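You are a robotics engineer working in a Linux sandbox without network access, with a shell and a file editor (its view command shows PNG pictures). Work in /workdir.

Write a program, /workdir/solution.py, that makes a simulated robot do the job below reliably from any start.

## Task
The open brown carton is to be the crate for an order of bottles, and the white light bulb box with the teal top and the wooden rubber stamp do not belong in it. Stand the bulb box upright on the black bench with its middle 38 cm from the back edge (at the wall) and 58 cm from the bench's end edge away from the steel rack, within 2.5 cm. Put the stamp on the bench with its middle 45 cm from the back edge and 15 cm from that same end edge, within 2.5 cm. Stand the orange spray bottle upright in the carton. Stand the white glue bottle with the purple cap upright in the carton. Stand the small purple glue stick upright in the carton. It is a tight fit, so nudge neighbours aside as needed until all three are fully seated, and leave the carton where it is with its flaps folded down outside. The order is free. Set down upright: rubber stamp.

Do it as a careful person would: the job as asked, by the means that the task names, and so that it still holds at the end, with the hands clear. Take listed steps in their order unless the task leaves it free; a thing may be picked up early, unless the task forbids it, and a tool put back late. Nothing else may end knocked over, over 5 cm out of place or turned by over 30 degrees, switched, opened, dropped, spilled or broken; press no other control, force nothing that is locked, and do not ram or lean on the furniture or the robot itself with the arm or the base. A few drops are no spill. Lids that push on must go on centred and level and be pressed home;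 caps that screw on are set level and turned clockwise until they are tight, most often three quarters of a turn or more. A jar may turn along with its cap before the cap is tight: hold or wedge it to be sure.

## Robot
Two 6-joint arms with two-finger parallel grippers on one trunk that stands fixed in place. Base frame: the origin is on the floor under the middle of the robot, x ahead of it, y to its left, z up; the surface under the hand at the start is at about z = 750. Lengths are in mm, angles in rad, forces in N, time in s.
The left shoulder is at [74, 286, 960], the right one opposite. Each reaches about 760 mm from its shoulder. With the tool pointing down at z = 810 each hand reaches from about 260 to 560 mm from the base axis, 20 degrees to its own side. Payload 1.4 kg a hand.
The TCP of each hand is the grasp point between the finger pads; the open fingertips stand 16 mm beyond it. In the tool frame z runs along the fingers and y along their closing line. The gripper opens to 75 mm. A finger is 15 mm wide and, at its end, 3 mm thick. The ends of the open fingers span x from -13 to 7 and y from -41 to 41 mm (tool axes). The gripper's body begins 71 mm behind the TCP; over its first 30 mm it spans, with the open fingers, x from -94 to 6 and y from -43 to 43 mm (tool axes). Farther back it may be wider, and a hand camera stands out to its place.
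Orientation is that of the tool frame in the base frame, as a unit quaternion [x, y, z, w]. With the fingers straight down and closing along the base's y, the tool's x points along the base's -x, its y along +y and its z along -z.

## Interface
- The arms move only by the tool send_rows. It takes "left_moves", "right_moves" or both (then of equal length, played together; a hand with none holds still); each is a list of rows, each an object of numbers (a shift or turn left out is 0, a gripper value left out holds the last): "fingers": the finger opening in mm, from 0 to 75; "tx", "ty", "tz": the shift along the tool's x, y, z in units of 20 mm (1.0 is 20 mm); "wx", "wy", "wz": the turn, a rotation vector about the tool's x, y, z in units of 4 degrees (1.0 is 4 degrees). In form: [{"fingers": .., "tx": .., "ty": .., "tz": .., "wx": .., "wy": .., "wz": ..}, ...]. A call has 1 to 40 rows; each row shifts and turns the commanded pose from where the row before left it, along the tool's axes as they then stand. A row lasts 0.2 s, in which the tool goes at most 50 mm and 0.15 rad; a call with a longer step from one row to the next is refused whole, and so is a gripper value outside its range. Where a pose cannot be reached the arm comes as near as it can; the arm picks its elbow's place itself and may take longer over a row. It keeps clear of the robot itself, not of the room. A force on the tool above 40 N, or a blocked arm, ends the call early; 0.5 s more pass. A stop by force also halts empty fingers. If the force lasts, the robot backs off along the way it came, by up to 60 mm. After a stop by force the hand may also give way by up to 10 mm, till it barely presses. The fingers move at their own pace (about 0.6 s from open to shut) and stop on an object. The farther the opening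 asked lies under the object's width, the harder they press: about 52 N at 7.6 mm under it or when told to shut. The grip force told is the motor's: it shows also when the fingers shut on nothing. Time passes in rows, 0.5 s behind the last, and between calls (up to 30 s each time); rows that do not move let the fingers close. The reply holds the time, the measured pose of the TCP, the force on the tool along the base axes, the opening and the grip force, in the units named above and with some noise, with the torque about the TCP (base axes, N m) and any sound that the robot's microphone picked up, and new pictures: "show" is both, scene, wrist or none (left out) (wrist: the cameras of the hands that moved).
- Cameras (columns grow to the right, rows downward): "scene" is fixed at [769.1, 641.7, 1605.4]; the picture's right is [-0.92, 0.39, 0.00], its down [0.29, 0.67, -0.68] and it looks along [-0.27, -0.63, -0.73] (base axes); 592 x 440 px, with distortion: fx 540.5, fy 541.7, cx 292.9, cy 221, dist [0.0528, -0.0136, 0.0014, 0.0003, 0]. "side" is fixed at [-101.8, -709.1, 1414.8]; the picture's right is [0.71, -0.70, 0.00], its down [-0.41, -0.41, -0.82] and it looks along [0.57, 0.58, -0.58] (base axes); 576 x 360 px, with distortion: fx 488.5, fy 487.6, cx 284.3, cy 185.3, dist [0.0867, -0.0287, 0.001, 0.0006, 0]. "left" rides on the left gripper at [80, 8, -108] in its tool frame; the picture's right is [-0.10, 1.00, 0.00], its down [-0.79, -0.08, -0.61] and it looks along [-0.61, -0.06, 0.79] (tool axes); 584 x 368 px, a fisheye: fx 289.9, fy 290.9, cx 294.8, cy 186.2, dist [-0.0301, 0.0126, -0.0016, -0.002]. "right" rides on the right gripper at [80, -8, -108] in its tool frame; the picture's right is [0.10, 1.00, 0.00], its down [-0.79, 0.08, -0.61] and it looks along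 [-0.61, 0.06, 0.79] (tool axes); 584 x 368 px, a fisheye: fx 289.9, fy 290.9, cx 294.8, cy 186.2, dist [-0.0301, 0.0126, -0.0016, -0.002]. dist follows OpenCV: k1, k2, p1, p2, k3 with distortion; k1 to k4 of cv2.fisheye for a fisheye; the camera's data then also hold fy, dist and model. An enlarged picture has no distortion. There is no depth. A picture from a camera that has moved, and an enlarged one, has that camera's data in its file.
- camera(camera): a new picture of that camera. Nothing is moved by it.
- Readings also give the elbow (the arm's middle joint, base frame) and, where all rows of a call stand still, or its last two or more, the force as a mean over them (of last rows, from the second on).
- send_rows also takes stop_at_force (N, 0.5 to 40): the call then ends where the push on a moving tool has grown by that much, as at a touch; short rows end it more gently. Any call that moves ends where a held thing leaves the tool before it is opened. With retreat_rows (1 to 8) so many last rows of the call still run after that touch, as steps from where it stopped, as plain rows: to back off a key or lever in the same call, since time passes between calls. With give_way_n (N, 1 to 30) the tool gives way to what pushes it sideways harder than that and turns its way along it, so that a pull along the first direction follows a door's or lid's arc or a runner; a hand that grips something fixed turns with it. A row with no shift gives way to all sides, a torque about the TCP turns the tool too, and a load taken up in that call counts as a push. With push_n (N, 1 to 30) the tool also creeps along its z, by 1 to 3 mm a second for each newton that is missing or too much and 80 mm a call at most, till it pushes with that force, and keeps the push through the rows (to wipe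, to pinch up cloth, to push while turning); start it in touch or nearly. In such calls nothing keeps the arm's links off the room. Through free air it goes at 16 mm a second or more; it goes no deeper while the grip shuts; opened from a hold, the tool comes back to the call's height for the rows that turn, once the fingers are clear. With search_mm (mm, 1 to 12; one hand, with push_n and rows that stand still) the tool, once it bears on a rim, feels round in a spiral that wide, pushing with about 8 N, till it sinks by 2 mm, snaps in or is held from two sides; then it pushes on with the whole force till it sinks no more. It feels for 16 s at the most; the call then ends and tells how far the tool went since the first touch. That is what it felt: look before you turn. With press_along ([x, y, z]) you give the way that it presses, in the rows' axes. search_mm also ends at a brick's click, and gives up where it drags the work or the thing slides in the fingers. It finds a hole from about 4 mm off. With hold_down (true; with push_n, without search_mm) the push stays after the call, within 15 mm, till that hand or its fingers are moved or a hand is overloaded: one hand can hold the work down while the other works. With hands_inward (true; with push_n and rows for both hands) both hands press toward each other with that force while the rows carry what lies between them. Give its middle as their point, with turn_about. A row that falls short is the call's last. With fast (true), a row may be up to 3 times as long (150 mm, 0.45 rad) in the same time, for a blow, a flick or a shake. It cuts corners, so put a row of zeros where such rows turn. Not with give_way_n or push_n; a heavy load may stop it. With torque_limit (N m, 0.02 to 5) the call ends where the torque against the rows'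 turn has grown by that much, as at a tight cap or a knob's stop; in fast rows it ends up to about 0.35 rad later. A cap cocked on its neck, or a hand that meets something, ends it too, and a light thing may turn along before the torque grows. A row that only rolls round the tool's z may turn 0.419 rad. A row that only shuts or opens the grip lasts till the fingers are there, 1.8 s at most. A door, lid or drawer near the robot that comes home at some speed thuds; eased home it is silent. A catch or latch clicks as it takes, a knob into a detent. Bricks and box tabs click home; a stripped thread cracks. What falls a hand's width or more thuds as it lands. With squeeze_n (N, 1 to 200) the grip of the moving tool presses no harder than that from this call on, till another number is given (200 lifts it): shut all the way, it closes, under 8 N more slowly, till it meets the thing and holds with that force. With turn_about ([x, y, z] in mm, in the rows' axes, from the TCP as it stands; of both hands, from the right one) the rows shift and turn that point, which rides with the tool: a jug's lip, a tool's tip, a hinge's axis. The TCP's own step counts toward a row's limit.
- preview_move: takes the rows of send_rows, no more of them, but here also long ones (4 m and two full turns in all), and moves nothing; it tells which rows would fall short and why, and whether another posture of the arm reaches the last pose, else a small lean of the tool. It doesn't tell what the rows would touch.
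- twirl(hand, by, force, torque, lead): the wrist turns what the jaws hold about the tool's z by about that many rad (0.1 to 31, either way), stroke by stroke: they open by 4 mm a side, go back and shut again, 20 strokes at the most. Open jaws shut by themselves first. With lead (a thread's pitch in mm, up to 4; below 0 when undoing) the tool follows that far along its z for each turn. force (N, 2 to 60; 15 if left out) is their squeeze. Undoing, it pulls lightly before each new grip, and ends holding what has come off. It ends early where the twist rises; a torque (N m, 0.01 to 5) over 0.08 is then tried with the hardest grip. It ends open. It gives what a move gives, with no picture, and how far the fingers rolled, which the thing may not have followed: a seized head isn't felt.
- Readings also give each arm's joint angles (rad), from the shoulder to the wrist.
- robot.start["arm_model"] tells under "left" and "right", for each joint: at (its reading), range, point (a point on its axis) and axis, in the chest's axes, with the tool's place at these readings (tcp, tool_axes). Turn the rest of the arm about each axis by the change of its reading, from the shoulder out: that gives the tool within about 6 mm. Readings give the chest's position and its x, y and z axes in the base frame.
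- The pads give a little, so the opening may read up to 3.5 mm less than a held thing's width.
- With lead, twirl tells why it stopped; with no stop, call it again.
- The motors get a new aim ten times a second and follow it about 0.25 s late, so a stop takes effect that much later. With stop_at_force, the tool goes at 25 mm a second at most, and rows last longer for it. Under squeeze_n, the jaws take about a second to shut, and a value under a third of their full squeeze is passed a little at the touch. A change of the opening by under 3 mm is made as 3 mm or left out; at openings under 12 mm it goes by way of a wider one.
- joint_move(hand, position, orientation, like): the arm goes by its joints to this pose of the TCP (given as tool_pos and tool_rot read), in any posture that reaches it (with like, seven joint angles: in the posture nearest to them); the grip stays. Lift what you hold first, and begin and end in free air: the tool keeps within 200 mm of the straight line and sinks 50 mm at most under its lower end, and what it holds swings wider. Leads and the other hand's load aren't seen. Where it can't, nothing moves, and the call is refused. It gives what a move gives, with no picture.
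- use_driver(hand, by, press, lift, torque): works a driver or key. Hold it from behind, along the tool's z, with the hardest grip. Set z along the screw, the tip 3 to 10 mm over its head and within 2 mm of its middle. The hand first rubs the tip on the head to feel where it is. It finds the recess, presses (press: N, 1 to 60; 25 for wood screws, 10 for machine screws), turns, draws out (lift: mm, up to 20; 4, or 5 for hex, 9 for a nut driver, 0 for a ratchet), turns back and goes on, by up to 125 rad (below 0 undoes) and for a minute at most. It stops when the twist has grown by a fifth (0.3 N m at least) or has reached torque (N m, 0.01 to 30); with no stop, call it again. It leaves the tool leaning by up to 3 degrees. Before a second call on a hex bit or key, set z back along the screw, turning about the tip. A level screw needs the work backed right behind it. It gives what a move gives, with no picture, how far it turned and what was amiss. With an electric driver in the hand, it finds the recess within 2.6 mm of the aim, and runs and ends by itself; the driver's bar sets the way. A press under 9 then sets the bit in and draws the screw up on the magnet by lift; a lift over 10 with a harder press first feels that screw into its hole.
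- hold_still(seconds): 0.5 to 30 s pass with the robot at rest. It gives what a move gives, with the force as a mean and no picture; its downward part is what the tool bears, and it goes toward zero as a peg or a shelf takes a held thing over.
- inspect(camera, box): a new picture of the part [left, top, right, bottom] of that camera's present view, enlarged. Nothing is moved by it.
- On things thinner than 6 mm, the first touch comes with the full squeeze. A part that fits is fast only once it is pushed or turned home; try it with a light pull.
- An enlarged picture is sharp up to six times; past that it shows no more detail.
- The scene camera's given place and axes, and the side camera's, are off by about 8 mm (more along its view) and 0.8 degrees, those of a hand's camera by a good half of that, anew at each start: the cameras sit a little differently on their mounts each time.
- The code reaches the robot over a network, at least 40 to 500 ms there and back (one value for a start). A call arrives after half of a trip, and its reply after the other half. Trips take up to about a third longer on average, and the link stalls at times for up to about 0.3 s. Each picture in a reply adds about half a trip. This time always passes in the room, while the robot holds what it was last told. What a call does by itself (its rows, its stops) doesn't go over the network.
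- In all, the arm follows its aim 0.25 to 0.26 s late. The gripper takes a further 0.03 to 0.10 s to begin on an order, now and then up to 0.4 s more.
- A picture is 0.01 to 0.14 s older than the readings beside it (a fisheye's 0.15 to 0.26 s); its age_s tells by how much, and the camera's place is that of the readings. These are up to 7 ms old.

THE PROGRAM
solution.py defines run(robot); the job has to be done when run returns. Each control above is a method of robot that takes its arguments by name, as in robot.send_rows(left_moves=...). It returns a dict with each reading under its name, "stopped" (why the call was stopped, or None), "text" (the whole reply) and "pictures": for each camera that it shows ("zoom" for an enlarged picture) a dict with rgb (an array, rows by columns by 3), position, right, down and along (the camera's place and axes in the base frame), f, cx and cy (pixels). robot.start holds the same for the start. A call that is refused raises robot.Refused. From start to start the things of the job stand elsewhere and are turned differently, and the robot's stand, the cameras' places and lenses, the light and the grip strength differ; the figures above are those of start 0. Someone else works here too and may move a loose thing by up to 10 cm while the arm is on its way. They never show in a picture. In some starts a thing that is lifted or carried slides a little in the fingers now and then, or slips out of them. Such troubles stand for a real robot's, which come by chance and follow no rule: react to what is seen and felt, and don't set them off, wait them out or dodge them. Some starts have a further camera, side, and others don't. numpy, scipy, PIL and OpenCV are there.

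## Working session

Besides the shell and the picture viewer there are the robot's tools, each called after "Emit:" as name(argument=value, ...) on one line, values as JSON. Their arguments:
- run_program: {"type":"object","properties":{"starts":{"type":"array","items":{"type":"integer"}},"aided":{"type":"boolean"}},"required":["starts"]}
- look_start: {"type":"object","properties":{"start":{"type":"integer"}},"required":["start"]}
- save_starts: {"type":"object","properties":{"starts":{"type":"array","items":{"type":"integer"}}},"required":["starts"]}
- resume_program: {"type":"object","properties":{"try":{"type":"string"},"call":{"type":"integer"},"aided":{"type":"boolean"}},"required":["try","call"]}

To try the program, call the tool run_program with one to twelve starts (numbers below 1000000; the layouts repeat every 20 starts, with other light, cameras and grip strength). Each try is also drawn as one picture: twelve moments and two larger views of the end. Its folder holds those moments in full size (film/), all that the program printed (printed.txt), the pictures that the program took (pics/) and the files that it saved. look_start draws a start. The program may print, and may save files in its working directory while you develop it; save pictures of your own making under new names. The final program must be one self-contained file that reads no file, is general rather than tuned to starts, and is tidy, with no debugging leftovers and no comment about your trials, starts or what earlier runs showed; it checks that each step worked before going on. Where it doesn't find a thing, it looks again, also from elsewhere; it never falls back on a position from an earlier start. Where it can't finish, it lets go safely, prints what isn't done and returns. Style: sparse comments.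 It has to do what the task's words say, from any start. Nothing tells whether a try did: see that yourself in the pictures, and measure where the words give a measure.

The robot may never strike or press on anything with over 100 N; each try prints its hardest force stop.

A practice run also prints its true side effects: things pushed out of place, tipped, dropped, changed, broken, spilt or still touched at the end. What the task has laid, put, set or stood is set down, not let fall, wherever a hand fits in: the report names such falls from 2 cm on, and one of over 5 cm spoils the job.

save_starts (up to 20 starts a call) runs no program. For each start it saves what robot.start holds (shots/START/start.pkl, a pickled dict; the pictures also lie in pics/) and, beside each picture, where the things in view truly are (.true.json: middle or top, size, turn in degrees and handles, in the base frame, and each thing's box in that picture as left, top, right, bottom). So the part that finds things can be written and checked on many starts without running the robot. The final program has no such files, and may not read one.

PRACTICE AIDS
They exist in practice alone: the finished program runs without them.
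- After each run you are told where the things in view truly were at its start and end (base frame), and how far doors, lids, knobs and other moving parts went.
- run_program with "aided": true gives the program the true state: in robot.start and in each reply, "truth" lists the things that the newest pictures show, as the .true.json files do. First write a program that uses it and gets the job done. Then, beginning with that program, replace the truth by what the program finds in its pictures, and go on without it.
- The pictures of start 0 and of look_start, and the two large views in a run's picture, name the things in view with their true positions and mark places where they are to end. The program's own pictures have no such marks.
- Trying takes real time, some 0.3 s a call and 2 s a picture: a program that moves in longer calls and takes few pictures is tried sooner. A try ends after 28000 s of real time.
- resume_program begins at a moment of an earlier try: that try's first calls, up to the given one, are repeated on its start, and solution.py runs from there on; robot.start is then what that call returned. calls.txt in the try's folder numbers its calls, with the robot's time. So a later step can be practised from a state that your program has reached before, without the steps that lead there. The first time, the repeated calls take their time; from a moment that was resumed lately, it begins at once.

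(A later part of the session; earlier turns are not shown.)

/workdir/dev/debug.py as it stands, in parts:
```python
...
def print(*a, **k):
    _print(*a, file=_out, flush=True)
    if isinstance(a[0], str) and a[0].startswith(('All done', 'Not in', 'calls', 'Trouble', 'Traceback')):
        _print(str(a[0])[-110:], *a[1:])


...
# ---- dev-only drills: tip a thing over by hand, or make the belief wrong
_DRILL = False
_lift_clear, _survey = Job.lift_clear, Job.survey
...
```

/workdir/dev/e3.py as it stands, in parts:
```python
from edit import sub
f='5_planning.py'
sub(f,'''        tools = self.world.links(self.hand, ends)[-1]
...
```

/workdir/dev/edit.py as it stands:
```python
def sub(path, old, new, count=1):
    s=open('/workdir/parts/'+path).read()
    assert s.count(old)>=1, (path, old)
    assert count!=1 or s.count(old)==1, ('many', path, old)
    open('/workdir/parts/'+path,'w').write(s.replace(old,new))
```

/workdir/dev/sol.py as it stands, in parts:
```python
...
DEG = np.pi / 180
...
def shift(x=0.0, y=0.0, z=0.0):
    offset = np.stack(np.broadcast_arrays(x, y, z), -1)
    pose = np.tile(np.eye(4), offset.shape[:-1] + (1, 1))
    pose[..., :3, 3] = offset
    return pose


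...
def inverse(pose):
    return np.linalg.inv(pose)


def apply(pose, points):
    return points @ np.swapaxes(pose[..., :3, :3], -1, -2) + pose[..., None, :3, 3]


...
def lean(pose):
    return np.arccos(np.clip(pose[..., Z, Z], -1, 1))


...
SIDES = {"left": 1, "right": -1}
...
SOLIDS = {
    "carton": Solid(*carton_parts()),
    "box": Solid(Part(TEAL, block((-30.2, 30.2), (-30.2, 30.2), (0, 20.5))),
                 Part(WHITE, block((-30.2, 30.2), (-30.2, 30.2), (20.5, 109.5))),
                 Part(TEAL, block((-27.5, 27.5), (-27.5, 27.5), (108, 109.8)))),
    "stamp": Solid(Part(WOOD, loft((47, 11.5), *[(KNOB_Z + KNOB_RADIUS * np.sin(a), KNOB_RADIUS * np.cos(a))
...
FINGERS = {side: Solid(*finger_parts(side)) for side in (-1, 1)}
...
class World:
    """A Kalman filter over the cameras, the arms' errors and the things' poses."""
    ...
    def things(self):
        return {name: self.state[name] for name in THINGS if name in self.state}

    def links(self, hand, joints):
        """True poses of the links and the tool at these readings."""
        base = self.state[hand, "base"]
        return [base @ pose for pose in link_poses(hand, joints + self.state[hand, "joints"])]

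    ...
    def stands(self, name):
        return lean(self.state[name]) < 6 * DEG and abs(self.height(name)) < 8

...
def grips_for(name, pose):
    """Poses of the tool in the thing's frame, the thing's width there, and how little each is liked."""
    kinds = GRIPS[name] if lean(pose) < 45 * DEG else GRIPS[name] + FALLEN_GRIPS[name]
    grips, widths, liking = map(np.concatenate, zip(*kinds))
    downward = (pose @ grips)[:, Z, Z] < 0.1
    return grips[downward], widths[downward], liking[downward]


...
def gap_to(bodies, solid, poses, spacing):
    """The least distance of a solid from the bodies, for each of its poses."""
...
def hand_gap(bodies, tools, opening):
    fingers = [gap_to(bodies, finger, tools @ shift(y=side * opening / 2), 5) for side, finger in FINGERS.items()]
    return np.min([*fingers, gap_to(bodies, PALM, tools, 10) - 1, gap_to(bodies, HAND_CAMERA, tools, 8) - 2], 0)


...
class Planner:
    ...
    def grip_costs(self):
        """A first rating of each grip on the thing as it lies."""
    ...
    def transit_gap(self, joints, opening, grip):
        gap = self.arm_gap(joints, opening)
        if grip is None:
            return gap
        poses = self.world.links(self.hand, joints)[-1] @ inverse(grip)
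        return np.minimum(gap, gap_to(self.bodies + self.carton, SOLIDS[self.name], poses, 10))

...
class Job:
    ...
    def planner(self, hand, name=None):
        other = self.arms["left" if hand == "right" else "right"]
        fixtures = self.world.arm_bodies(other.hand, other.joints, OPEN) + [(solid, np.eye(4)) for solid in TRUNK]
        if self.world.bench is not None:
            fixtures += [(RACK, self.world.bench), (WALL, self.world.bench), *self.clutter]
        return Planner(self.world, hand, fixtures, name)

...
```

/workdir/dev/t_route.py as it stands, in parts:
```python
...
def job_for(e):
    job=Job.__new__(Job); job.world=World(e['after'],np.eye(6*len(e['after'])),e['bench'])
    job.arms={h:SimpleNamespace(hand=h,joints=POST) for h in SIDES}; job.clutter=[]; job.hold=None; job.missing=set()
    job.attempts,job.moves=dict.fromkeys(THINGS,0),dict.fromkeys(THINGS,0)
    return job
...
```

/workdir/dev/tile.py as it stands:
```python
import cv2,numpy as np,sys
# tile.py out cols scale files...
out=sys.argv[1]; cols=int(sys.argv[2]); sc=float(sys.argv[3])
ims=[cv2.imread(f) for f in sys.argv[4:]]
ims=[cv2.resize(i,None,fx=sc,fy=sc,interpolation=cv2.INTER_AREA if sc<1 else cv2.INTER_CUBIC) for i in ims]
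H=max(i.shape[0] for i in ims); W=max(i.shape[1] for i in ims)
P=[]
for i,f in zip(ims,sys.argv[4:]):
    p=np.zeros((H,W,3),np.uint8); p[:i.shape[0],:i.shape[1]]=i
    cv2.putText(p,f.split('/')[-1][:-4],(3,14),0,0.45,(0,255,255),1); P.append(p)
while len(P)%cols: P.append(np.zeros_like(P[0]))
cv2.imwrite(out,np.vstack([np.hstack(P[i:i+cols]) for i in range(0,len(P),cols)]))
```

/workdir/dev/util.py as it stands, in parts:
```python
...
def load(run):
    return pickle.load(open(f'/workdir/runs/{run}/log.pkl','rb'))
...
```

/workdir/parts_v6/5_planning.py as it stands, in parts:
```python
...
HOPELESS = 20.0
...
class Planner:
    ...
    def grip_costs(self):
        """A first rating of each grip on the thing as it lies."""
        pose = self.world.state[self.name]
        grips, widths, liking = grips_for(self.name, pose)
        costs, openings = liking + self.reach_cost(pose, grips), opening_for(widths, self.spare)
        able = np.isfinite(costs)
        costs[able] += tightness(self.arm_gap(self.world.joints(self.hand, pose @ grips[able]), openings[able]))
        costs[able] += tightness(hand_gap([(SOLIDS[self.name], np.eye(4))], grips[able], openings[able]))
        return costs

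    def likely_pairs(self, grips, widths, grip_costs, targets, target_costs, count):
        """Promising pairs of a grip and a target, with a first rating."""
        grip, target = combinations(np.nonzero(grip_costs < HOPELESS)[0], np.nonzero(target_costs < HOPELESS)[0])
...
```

```bash
cd /workdir && grep -v "guess\|calibrate" runs/031_start934573/log.txt | cut -c1-250 | head -190
```

```text
   NOTE cameras ['scene', 'right', 'left', 'side']
   bench 587.0 408.0 -0.25 scores 38.9 29.8
   look ['scene', 'side', 'left', 'right'] {'carton': 0.83, 'box': 0.93, 'stamp': 0.96, 'spray': 0.89}
   #1 call 35 t=740 carton@[ 465. -104.] 45.0 off [1.2 1.3] | box [-0.3  1.1 -0. ] y-0 l0.3/0 | stamp [-0.5  0.3 -0.5] y0 l0.0/0 | spray [-0.5  0.6  0. ] y0 l0.2/0
   look ['scene', 'side', 'left', 'right'] {'carton': 0.84, 'box': 0.92, 'stamp': 0.95, 'spray': 0.89}
   #2 call 39 t=740 carton@[ 465. -104.] 45.0 off [1.2 1.3] | box [-0.4  1.2 -0. ] y-0 l0.3/0 | stamp [-0.6  0.2 -0.5] y0 l0.1/0 | spray [-0.5  0.5  0.1] y0 l0.2/0
   look ['scene', 'side', 'right'] {'carton': 0.9, 'box': 0.96, 'stamp': 0.92, 'spray': 0.94}
   #3 call 43 t=764 carton@[ 465. -104.] 45.0 off [1.1 1.3] | box [-0.2  1.5  0. ] y0 l0.2/0 | stamp [-0.5  0.2 -0.5] y0 l0.1/0 | spray [-0.6  0.4  0.1] y0 l0.2/0
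   look ['scene', 'side', 'right'] {'carton': 0.91, 'box': 0.96, 'stamp': 0.89, 'glue': 0.92, 'spray': 0.79}
   #4 call 48 t=783 carton@[ 465. -104.] 45.0 off [ 0.9 -0.1] | box [-0.3  1.4  0. ] y0 l0.2/0 | stamp [-0.5  0.2 -0.5] y0 l0.1/0 | glue [ 0.   0.3 -0.5] y1 l33.0/33 | spray [-0.4  0.2  0.1] y0 l0.3/0
   NOTE drills {'tip': [], 'move': []}
PLAN glue left  6.4 2.0 tilt 56 [ -1.  -2. 143.] [ 430. -135.  753.] 0
   look ['scene', 'side', 'left'] {'carton': 0.83, 'box': 0.87, 'stick': 0.91, 'glue': 0.93, 'spray': 0.88}
   #5 call 56 t=825 carton@[ 465. -104.] 45.0 off [ 1.7 -0.2] | glue [-0.2  0.  -0.3] y1 l32.9/33
   glide miss [ 2.5 -0.1  1.9] bias [ 0.27  0.26 -0.27  0.45  0.29  0.36]
   look ['scene', 'side', 'left'] {'carton': 0.82, 'box': 0.86, 'stick': 0.91, 'glue': 0.94, 'spray': 0.87}
   #6 call 60 t=829 carton@[ 465. -104.] 45.0 off [ 1.8 -0.3] | glue [-0.3 -0.  -0.1] y1 l32.8/33
   glide miss [ 1.8  1.3 -0.2] bias [ 0.11  0.15 -0.27  0.77  0.19  0.41]
   look ['scene', 'side', 'left'] {'carton': 0.8, 'box': 0.87, 'stick': 0.91, 'glue': 0.84, 'spray': 0.87}
   #7 call 64 t=832 carton@[ 465. -104.] 45.0 off [ 1.8 -0.4] | glue [-0.3 -0.  -0. ] y1 l32.8/33
   shut 29.0
   look ['scene', 'side', 'left'] {'carton': 0.86, 'box': 0.89, 'stick': 0.31, 'spray': 0.86}
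   held 0.86
   #8 call 72 t=844 carton@[ 464. -104.] 47.0 off [ 2.2 -0.1] | glue [ 0.  -1.7 -0.6] y0 l32.2/32
   look ['scene', 'side', 'left'] {'carton': 0.85, 'box': 0.91, 'stamp': 0.86, 'stick': 0.35, 'spray': 0.9}
   held 0.88
   #9 call 77 t=861 carton@[ 464. -104.] 47.0 off [1.8 0.2] | glue [ 1.4 -0.1 -0.7] y0 l0.5/0
   glide miss [0.2 0.9 3.9] bias [ 0.08  0.55 -1.18  1.53 -0.03 -0.08]
   look ['scene', 'side', 'left'] {'carton': 0.87, 'box': 0.91, 'stamp': 0.89, 'stick': 0.34, 'spray': 0.86}
   held 0.89
   #10 call 81 t=866 carton@[ 464. -104.] 47.0 off [1.8 0.2] | glue [ 0.6 -1.6 -0.6] y-0 l0.6/0
   glide miss [ 0.2  1.8 -0.6] bias [ 0.01 -0.07 -0.4   0.76 -0.07 -0.38]
   look ['scene', 'side', 'left'] {'carton': 0.87, 'box': 0.89, 'stamp': 0.88, 'stick': 0.53, 'spray': 0.86}
   held 0.83
   #11 call 85 t=872 carton@[ 464. -104.] 47.0 off [ 1.6 -0.1] | glue [-0.  -1.2 -0.8] y-0 l0.4/0
   glide miss [-1.3  0.5 -3.8] bias [-0.01  0.13 -0.39  1.04 -0.19  0.08]
   look ['scene', 'side', 'left'] {'carton': 0.87, 'box': 0.82, 'stamp': 0.76, 'stick': 0.24, 'spray': 0.86}
   held 0.81
   #12 call 91 t=877 carton@[ 464. -104.] 47.0 off [1.7 0.1] | glue [-0.3 -0.6 -0.5] y-0 l0.3/1
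   look ['scene', 'side', 'left'] {'carton': 0.86, 'box': 0.88, 'stamp': 0.74, 'stick': 0.31, 'spray': 0.87}
   held 0.78
   #13 call 96 t=884 carton@[ 465. -104.] 47.0 off [0.6 0.1] | glue [ 3.2 -0.3 -0.7] y0 l0.6/0
   down [ 1.8  0.9 -0.4] -0.4 0.4
   look ['scene', 'side', 'left'] {'carton': 0.86, 'box': 0.9, 'stamp': 0.9, 'stick': 0.31, 'glue': 0.95, 'spray': 0.87}
   #14 call 102 t=894 carton@[ 465. -104.] 47.0 off [1.7 0.9] | glue [ 1.4 -0.7 -0.5] y-0 l0.1/0
   look ['scene', 'side', 'left', 'right'] {'carton': 0.86, 'box': 0.92, 'stamp': 0.96, 'stick': 0.56, 'glue': 0.95, 'spray': 0.9}
   #15 call 108 t=908 carton@[ 465. -104.] 47.0 off [1.6 0.9] | box [1.1 1.1 0.1] y0 l0.2/0 | stamp [-0.2  0.2 -0.7] y1 l0.1/0 | stick [ 8.6  7.2 -6.1] y0 l33.7/38 | glue [ 1.2 -0.5 -0.5] y-1 l0.1/0 | spray [-0.1 -0.1  0.1] y0 l0.4/0
PLAN stick left  20.6 6.6 tilt 48 [ 0.  0. 86.] [ 484. -114.  753.] 0
   look ['scene', 'side', 'left'] {'carton': 0.84, 'box': 0.8, 'stick': 0.93, 'glue': 0.92, 'spray': 0.87}
   #16 call 114 t=940 carton@[ 465. -104.] 47.0 off [1.7 0.9] | stick [ 2.5  4.8 -5.9] y0 l33.7/38
   glide miss [-1.2 -1.6 -0.2] bias [ 0.22  0.34 -0.01 -0.08 -0.26  0.2 ]
   look ['scene', 'side', 'left'] {'carton': 0.81, 'box': 0.9, 'stick': 0.93, 'glue': 0.91, 'spray': 0.87}
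   #17 call 118 t=945 carton@[ 465. -104.] 47.0 off [1.5 0.7] | stick [ 2.3  4.5 -6. ] y0 l33.7/38
   glide miss [-1.6 -0.7  0.6] bias [ 0.38  0.16  0.28  0.38 -0.55  0.27]
   look ['scene', 'side', 'left'] {'carton': 0.74, 'box': 0.9, 'stick': 0.86, 'glue': 0.88, 'spray': 0.87}
   #18 call 123 t=951 carton@[ 464. -104.] 47.0 off [2.1 0.3] | stick [ 1.5  4.5 -6. ] y0 l33.7/38
   shut 43.0
Trouble: the glue stick was not gripped.
   look ['scene', 'side', 'left', 'right'] {'carton': 0.57, 'box': 0.94, 'stamp': 0.94, 'stick': 0.12, 'glue': 0.27, 'spray': 0.9}
   #19 call 132 t=978 carton@[ 457. -101.] 46.0 off [ 6.9 -2.8] | box [-3.7  4.6  0.1] y1 l0.2/0 | stamp [-4.9  3.7 -0.8] y1 l0.2/0 | stick [12.7 17.6 27. ] y0 l33.8/90 | glue [-4.2  2.7 -0.3] y-1 l0.1/0 | spray [-5.   3.3  0.1] y0 l0.4/0
   look ['scene', 'side', 'right'] {'carton': 0.89, 'box': 0.94, 'stamp': 0.92, 'stick': 0.19, 'glue': 0.93, 'spray': 0.92}
   #20 call 136 t=993 carton@[ 457. -101.] 46.0 off [ 3.9 -1.1] | box [-0.5  3.1  0.1] y1 l0.2/0 | stamp [-2.1  1.9 -0.8] y1 l0.2/0 | stick [15.5 16.  27. ] y0 l33.8/90 | glue [-0.9  0.8 -0.2] y-1 l0.1/0 | spray [-2.   1.4  0.1] y0 l0.4/0
PLAN spray left parks 0.5 9.7 tilt 35 [  0.   0. 209.] [404. 105. 750.] 0
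   look ['scene', 'side', 'left'] {'carton': 0.79, 'box': 0.87, 'stamp': 0.92, 'glue': 0.88, 'spray': 0.89}
   #21 call 142 t=1025 carton@[ 457. -101.] 46.0 off [ 3.5 -0.6] | spray [-1.7  0.8  0.1] y1 l0.4/0
   glide miss [-0.6  1.5 -3.2] bias [-0.07  0.61 -0.31  0.56 -0.2  -0.36]
   look ['scene', 'side', 'left'] {'carton': 0.74, 'box': 0.88, 'stamp': 0.91, 'spray': 0.9}
   #22 call 146 t=1029 carton@[ 457. -101.] 46.0 off [ 3.4 -0.5] | spray [-1.7  0.8  0.1] y1 l0.4/0
   glide miss [ 0.6 -0.9  1.4] bias [ 0.03  0.58 -0.46  0.53 -0.14 -0.07]
   look ['scene', 'side', 'left'] {'carton': 0.71, 'box': 0.85, 'stamp': 0.9, 'spray': 0.87}
   #23 call 150 t=1033 carton@[ 457. -101.] 46.0 off [ 3.2 -0.5] | spray [-1.6  0.6  0.1] y1 l0.4/0
   shut 23.8
   look ['scene', 'side', 'left'] {'carton': 0.79, 'box': 0.88, 'stamp': 0.91, 'glue': 0.87}
   held 0.88
   #24 call 156 t=1042 carton@[ 457. -101.] 46.0 off [ 2.8 -0.3] | spray [-0.4  0.4 -0.8] y-0 l0.5/0
   look ['scene', 'side', 'left'] {'carton': 0.84, 'box': 0.91, 'stamp': 0.89, 'stick': 0.88, 'glue': 0.87}
   held 0.89
   #25 call 160 t=1047 carton@[ 457. -101.] 46.0 off [ 2.7 -0.3] | spray [-0.7  0.4 -0. ] y1 l0.6/1
   glide miss [ 0.4  1.5 -1.4] bias [-0.12  0.27  0.26  0.28 -0.06 -0.24]
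   look ['scene', 'side', 'left'] {'carton': 0.83, 'box': 0.9, 'stamp': 0.89, 'stick': 0.88}
   held 0.93
   #26 call 164 t=1051 carton@[ 457. -101.] 46.0 off [ 2.6 -0.3] | spray [-0.7  0.  -0.7] y0 l0.2/0
   look ['scene', 'side', 'left'] {'carton': 0.82, 'box': 0.87, 'stamp': 0.89, 'stick': 0.88}
   held 0.92
   #27 call 169 t=1057 carton@[ 457. -101.] 46.0 off [ 2.5 -0.3] | spray [-1.1  0.4 -0.9] y-0 l0.4/1
   down [ 1.9 -1.   0.2] -0.1 0.4
   look ['scene', 'side', 'left'] {'carton': 0.85, 'box': 0.89, 'stamp': 0.88, 'stick': 0.88, 'glue': 0.93, 'spray': 0.9}
   #28 call 175 t=1066 carton@[ 457. -101.] 46.0 off [2.3 0.1] | spray [-0.9 -0.7  0.1] y0 l0.2/0
   look ['scene', 'side', 'left', 'right'] {'carton': 0.85, 'box': 0.93, 'stamp': 0.95, 'glue': 0.93, 'spray': 0.89}
   #29 call 180 t=1074 carton@[ 457. -101.] 46.0 off [2.2 0.2] | box [0.3 2.3 0.2] y1 l0.2/0 | stamp [-1.1  0.8 -1. ] y0 l0.2/0 | stick [-0.1  1.  -0.7] y0 l90.9/90 | glue [ 0.   0.2 -0.2] y-1 l0.1/0 | spray [-1.1 -0.5  0.2] y-0 l0.2/0
PLAN spray right  0.6 5.9 tilt 40 [  0.   0. 209.] [467. -64. 753.] 0
   look ['scene', 'side', 'right'] {'carton': 0.84, 'stamp': 0.9, 'stick': 0.88, 'spray': 0.86}
   #30 call 186 t=1099 carton@[ 457. -101.] 46.0 off [2.2 0.1] | spray [-0.8 -0.7  0.3] y-0 l0.2/0
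   glide miss [0.4 0.5 1.6] bias [-0.23  0.15  0.49 -0.34  0.24  0.06]
   look ['scene', 'side', 'right'] {'carton': 0.84, 'stamp': 0.92, 'stick': 0.88, 'spray': 0.83}
   #31 call 190 t=1103 carton@[ 457. -101.] 46.0 off [2.2 0.1] | spray [-0.8 -0.6  0.3] y0 l0.3/0
   glide miss [ 0.3 -0.7  0.2] bias [-0.25  0.26  0.2   0.02  0.32 -0.09]
   look ['scene', 'side', 'right'] {'carton': 0.84, 'stamp': 0.92, 'stick': 0.88, 'spray': 0.85}
   #32 call 194 t=1106 carton@[ 457. -101.] 46.0 off [2.2 0. ] | spray [-0.8 -0.6  0.4] y0 l0.3/0
   shut 23.8
   look ['scene', 'side', 'right'] {'carton': 0.86, 'stamp': 0.9, 'stick': 0.88}
   held 0.86
   #33 call 200 t=1116 carton@[ 457. -101.] 46.0 off [2.2 0.1] | spray [-0.6 -0.4  0.2] y0 l0.2/0
   SOUND ['heard: click, thud']
   STOP stopped in row 9 (right hand): the held thing left the tool; the commanded pose is now the measured one [] 0.0
Trouble: stopped in row 9 (right hand): the held thing left the tool; the commanded pose is now the measured one.
   look ['scene', 'side', 'right'] {'carton': 0.84, 'stamp': 0.9, 'stick': 0.88, 'spray': 0.04}
   #34 call 206 t=1122 carton@[ 457. -101.] 46.0 off [2.2 0. ] | spray [  28.4 -351.3  769. ] y-177 l0.0/52
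   look ['scene', 'side', 'left', 'right'] {'carton': 0.85, 'box': 0.93, 'stamp': 0.94, 'glue': 0.95, 'spray': 0.03}
   #35 call 212 t=1138 carton@[ 457. -101.] 46.0 off [2.2 0.2] | box [0.2 2.2 0.1] y0 l0.2/0 | stamp [-0.9  0.6 -1.1] y1 l0.2/0 | stick [-0.2  0.7 -1. ] y0 l91.0/90 | glue [-0.1  0.2 -0.2] y-1 l0.0/0 | spray [  28.4 -351.5  769. ] y-177 l0.0/52
   look ['scene', 'side', 'left'] {'carton': 0.9, 'box': 0.96, 'stamp': 0.95, 'glue': 0.94, 'spray': 0.05}
   #36 call 216 t=1151 carton@[ 457. -101.] 46.0 off [2.2 0.4] | box [0.2 2.1 0.1] y0 l0.2/0 | stamp [-1.   0.4 -1.1] y1 l0.2/0 | stick [-0.2  0.5 -1. ] y0 l91.0/90 | glue [-0.  -0.1 -0.2] y-1 l0.1/0 | spray [  28.4 -351.7  769. ] y-177 l0.0/52
   look ['scene', 'side', 'right'] {'carton': 0.92, 'box': 0.94, 'stamp': 0.89, 'glue': 0.94, 'spray': 0.04}
   #37 call 221 t=1171 carton@[ 457. -101.] 46.0 off [2.2 0.3] | box [0.2 2.3 0.1] y0 l0.2/0 | stamp [-1.1  0.7 -1.1] y1 l0.2/0 | stick [-0.2  0.7 -1. ] y0 l90.9/90 | glue [-0.  -0.  -0.2] y-1 l0.1/0 | spray [  28.4 -351.6  769. ] y-177 l0.0/52
   look ['scene', 'side', 'right'] {'carton': 0.92, 'box': 0.96, 'stamp': 0.91, 'stick': 0.91, 'glue': 0.94, 'spray': 0.05}
   #38 call 226 t=1190 carton@[ 457. -101.] 46.0 off [2.1 0.4] | box [0.3 2.1 0.1] y0 l0.2/0 | stamp [-1.1  0.5 -1.1] y1 l0.2/0 | stick [ 0.1  0.4 -0.8] y0 l90.6/90 | glue [ 0.1 -0.1 -0.2] y-1 l0.1/0 | spray [  28.5 -351.7  769. ] y-177 l0.0/52
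   look ['scene', 'side', 'right'] {'carton': 0.91, 'box': 0.94, 'stamp': 0.94, 'glue': 0.91, 'spray': 0.04}
   #39 call 231 t=1206 carton@[ 457. -101.] 46.0 off [2.3 0.5] | box [0.3 2.2 0.1] y0 l0.2/0 | stamp [-1.2  0.5 -1.1] y1 l0.2/0 | stick [-0.   0.5 -0.8] y0 l90.6/90 | glue [-0.1 -0.1 -0.2] y-1 l0.1/0 | spray [  28.4 -351.8  769. ] y-177 l0.0/52
   look ['scene', 'side', 'left'] {'carton': 0.89, 'box': 0.95, 'stamp': 0.96, 'glue': 0.94, 'spray': 0.04}
   #40 call 236 t=1221 carton@[ 457. -101.] 46.0 off [2.3 0.6] | box [0.2 2.2 0.1] y0 l0.2/0 | stamp [-1.2  0.2 -1.1] y1 l0.2/0 | stick [-0.1  0.4 -0.8] y0 l90.6/90 | glue [-0.  -0.3 -0.2] y-1 l0.1/0 | spray [  28.3 -351.9  769. ] y-177 l0.0/52
   look ['scene', 'side', 'right'] {'carton': 0.91, 'box': 0.95, 'stamp': 0.95, 'glue': 0.92, 'spray': 0.05}
   #41 call 241 t=1239 carton@[ 457. -101.] 46.0 off [2.3 0.4] | box [0.4 2.5 0.1] y0 l0.2/0 | stamp [-1.3  0.6 -1.1] y1 l0.2/0 | stick [-0.1  0.6 -0.8] y0 l90.6/90 | glue [-0.   0.1 -0.2] y-1 l0.1/0 | spray [  28.4 -351.7  769. ] y-177 l0.0/52
   look ['scene', 'side', 'left'] {'carton': 0.91, 'box': 0.92, 'stamp': 0.96, 'glue': 0.91, 'spray': 0.05}
   #42 call 246 t=1258 carton@[ 457. -101.] 46.0 off [2.4 0.6] | box [0.1 2.3 0.1] y0 l0.2/0 | stamp [-1.3  0.2 -1.1] y1 l0.2/0 | stick [-0.2  0.4 -0.8] y0 l90.6/90 | glue [ 0.  -0.2 -0.2] y-1 l0.1/0 | spray [  28.2 -351.9  769. ] y-177 l0.0/52
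Not in place: glue stick, spray bottle.
calls 247 pics 150 t 1266 cpu 185
```

View /workdir/runs/031_start934573/film.png

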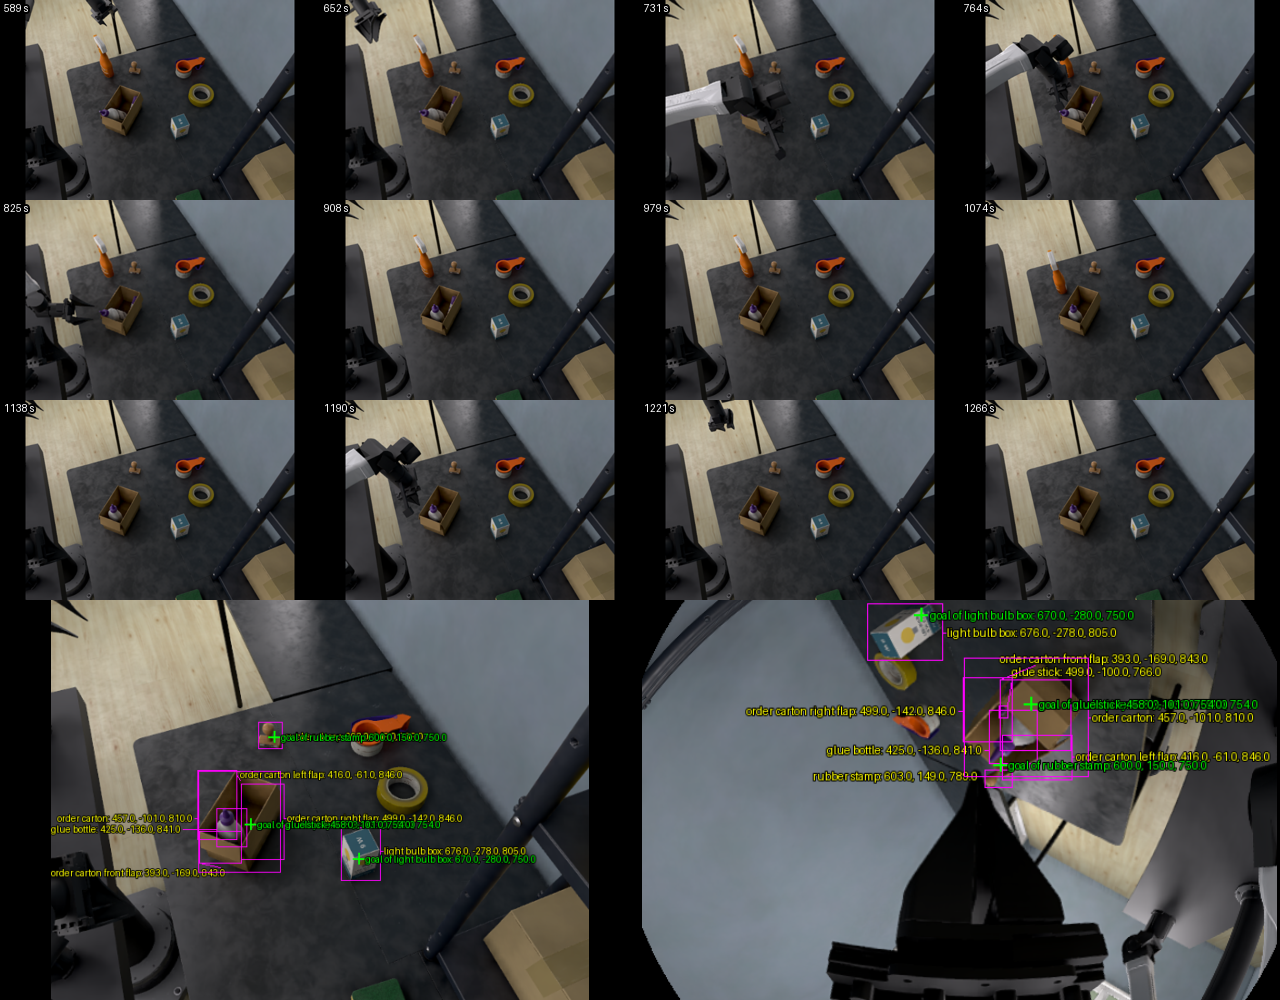

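```bash
cd /workdir/dev && export OMP_NUM_THREADS=1 OPENBLAS_NUM_THREADS=1 && cat > t_x.py <<'EOF'
from t_route import *
L={e['n']:e for e in load('031_start934573')}
e,f=L[33],L[34]; job=job_for(e); h=e['hold']; w=job.world
for x in (e,f):
    J=x['views'][0]['joints']['right']; T=w.links('right',J)[-1]; P=T@inverse(h['grip'])
    print(J,P[:3,3],lean(P)/DEG,job.planner('right','spray').transit_gap(J[None],h['width'],h['grip']))
EOF
python t_x.py; python tile.py t.png 1 0.9 ../runs/031_start934573/look033.jpg ../runs/031_start934573/look034.jpg ../runs/031_start934573/look018.jpg; grep -n -E " (19[5-9]|20[0-3]|50[0-9]|51[0-9]) " ../runs/031_start934573/calls.txt | head -3; sed -n '505,516p' ../runs/031_start934573/calls.txt | cut -c1-200
```

```text
[ 0.76  0.76  0.73  1.12  1.08 -0.68] [407.44 105.62 801.33] 0.2509560904868679 [30.]
[ 0.68  0.57  0.73  1.06  1.14 -0.53] [463.98  94.19 906.09] 11.193294913923713 [30.]
505 1103.1 s inspect
506 1103.4 s camera
507 1106.4 s send_rows
508 1106.5 s inspect
509 1106.8 s inspect
510 1107.1 s camera
511 1109.9 s send_rows
512 1112.1 s send_rows
513 1116.3 s send_rows
514 1116.5 s inspect
515 1116.8 s inspect
516 1117.0 s camera
```

View /workdir/dev/t.png

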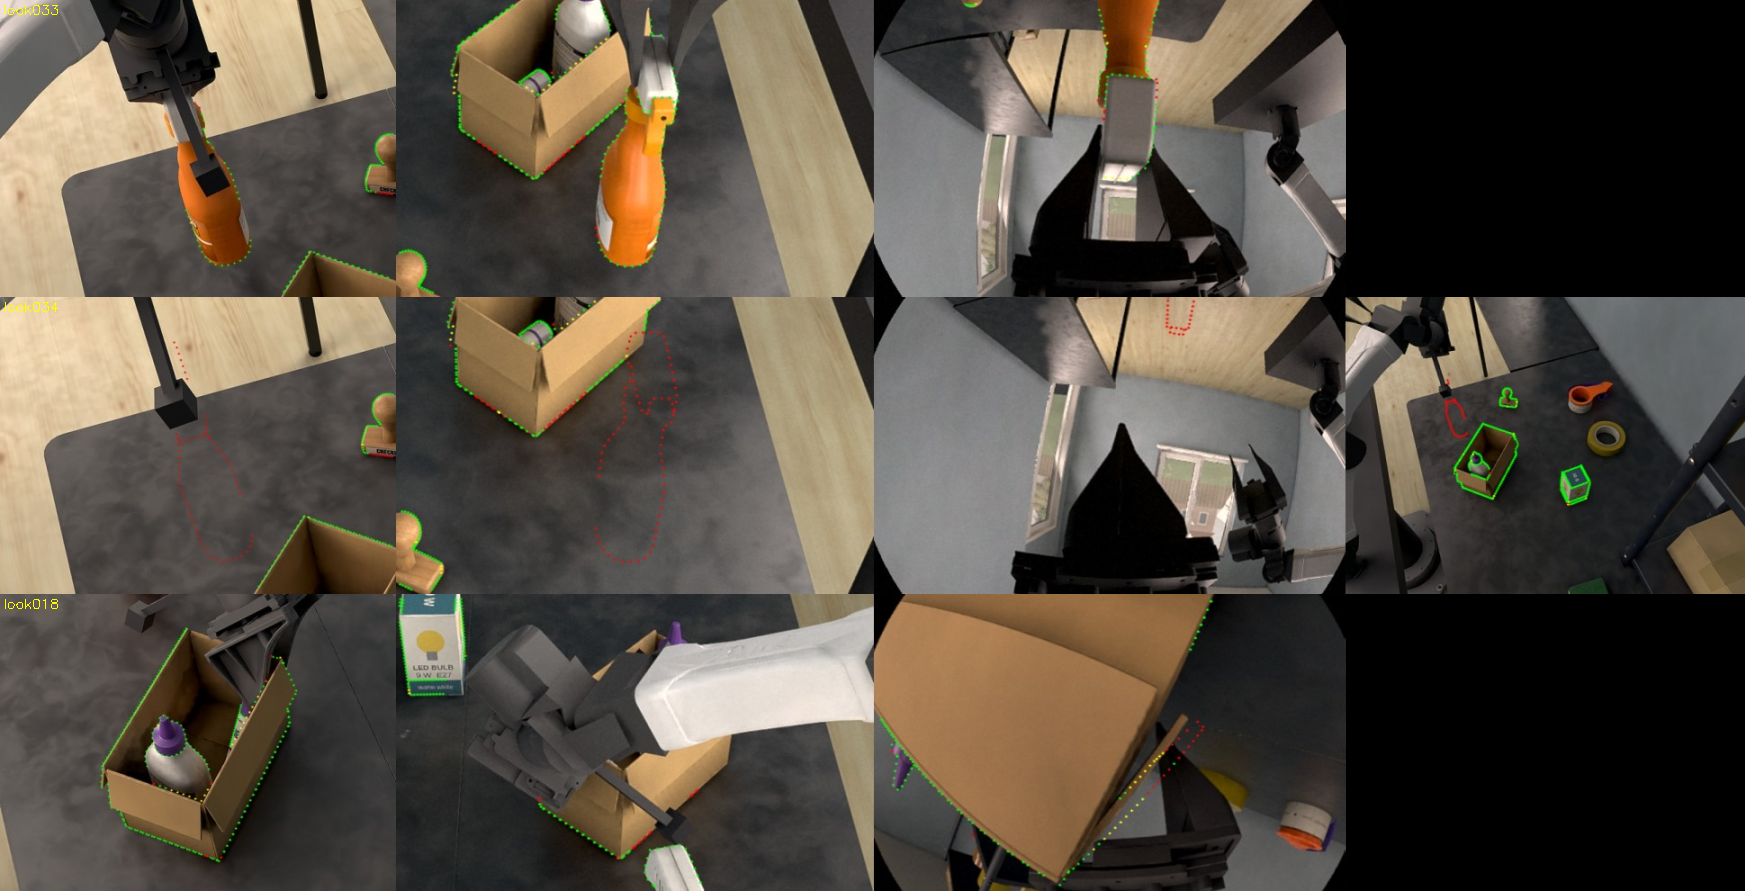

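```bash
cd /workdir/dev && export OMP_NUM_THREADS=1 OPENBLAS_NUM_THREADS=1 && cat > t_x.py <<'EOF'
from t_route import *
L={e['n']:e for e in load('031_start934573')}
e=L[18]; job=job_for(e); w=World(e['state']); job.world.state=w.state
J=e['views'][0]['joints']['left']; T=w.links('left',J)[-1]; p=job.planner('left','stick')
for o in (51,46,41,36,31,25):
    print(o,[float(gap_to(p.things,f,T@shift(y=s*o/2),5).round(1)) for s,f in FINGERS.items()], apply(inverse(w.state['carton'])@T,np.array([[0,o/2,16],[0,-o/2,16]])).round())
e=L[15]; job=job_for(e)
print((inverse(job.world.state['carton'])@job.world.state['stick']))
for hand in SIDES:
    p=job.planner(hand,'stick'); c=p.grip_costs(); P=job.world.state['stick']; g,wd,_=grips_for('stick',P)
    for k in np.argsort(c)[:6]:
        print(hand,round(c[k],1),[float(hand_gap(p.things,P@g[k],o).round(1)) for o in (51,44,38,31,25)])
EOF
python t_x.py
```

```text
51 [3.6, -1.2] [[ 86. -40.  50.]
 [ 43. -41.  77.]]
46 [3.6, -0.6] [[ 84. -40.  51.]
 [ 46. -41.  76.]]
41 [3.6, -1.2] [[ 82. -40.  53.]
 [ 48. -41.  75.]]
36 [3.5, -1.2] [[ 80. -40.  54.]
 [ 50. -41.  73.]]
31 [1.5, -1.2] [[ 78. -40.  55.]
 [ 52. -41.  72.]]
25 [-0.5, -1.3] [[ 75. -41.  57.]
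 [ 54. -41.  70.]]
[[  0.05  -0.84   0.54  29.16]
 [  0.99  -0.02  -0.12 -23.09]
 [  0.11   0.54   0.83   2.75]
 [  0.     0.     0.     1.  ]]
left 9.2 [0.6, -1.2, -0.6, -1.3, -1.2]
left 10.4 [0.6, -1.2, -0.5, -1.3, -1.1]
left 10.4 [0.6, -1.2, -0.5, -1.3, -1.1]
left 10.9 [0.5, -1.2, -0.5, -1.2, -1.1]
left 14.3 [-0.6, -1.2, -1.0, -1.3, -1.2]
left 15.2 [-0.6, -1.2, -1.2, -1.3, -1.3]
right 17.5 [-0.8, -1.1, -1.3, -1.3, -1.3]
right 18.0 [-1.2, -1.3, -1.3, -1.2, -1.3]
right 18.1 [-1.1, -1.1, -1.1, -1.2, -1.3]
right 18.4 [-1.2, -1.3, -1.3, -1.2, -1.3]
right 18.5 [-1.3, -1.3, -1.3, -1.2, -1.2]
right 18.9 [-1.3, -1.3, -1.3, -1.2, -1.3]
```

```bash
cd /workdir/dev && export OMP_NUM_THREADS=1 OPENBLAS_NUM_THREADS=1 && cat > t_x.py <<'EOF'
from t_route import *
rows=[]
for r in sorted(os.listdir('../runs')):
    if r[:3] not in ('010','011','015','028','030','024','027','031') or not os.path.exists(f'../runs/{r}/log.pkl'): continue
    L=[e for e in load(r) if e['n']>0]
    for a,b in zip(L,L[1:]):
        h=b.get('hold')
        if h and not a.get('hold'):
            w=World(a['state']); n=h['name']; T=w.state[n]@h['grip']; things=[(SOLIDS[o],P) for o,P in w.things.items() if o!=n]
            g=[min(float(gap_to(things,f,T@shift(y=s*(h['width']+o)/2),5)) for s,f in FINGERS.items()) for o in (0,8)]
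            rows.append((round(min(g),1),r,n,round(lean(w.state[n])/DEG)))
print(len(rows)); [print(x) for x in sorted(rows)[:14]]
EOF
python t_x.py
```

```text
257
(-1.1, '011_start49', 'stamp', 0)
(-0.5, '027_start934573', 'glue', 33)
(0.5, '010_start58', 'box', 1)
(1.4, '011_start66', 'box', 1)
(1.4, '031_start934573', 'glue', 33)
(1.6, '010_start27', 'box', 1)
(1.6, '011_start49', 'box', 1)
(1.6, '024_start20461', 'box', 1)
(2.5, '015_start86', 'box', 1)
(3.4, '010_start33', 'box', 1)
(3.4, '011_start52', 'box', 1)
(3.4, '011_start54', 'box', 0)
(3.4, '011_start56', 'box', 0)
(3.4, '011_start57', 'box', 1)
```

```bash
cd /workdir/dev && cat > e6.py <<'EOF'
from edit import sub
sub('5_planning.py','''grips[able], openings[able]))
        return costs
''','''grips[able], openings[able]))
        if not self.world.stands(self.name):  # it may lean on something that the fingers would catch as they shut
            costs[able] += HOPELESS * (hand_gap(self.things, pose @ grips[able], widths[able]) < -0.8)
        return costs
''')
EOF
python e6.py; cd ..; sed -i 's/^_DRILL = False/_DRILL = True/' dev/debug.py; ./build.sh dbg
```

```text
(no output)
```

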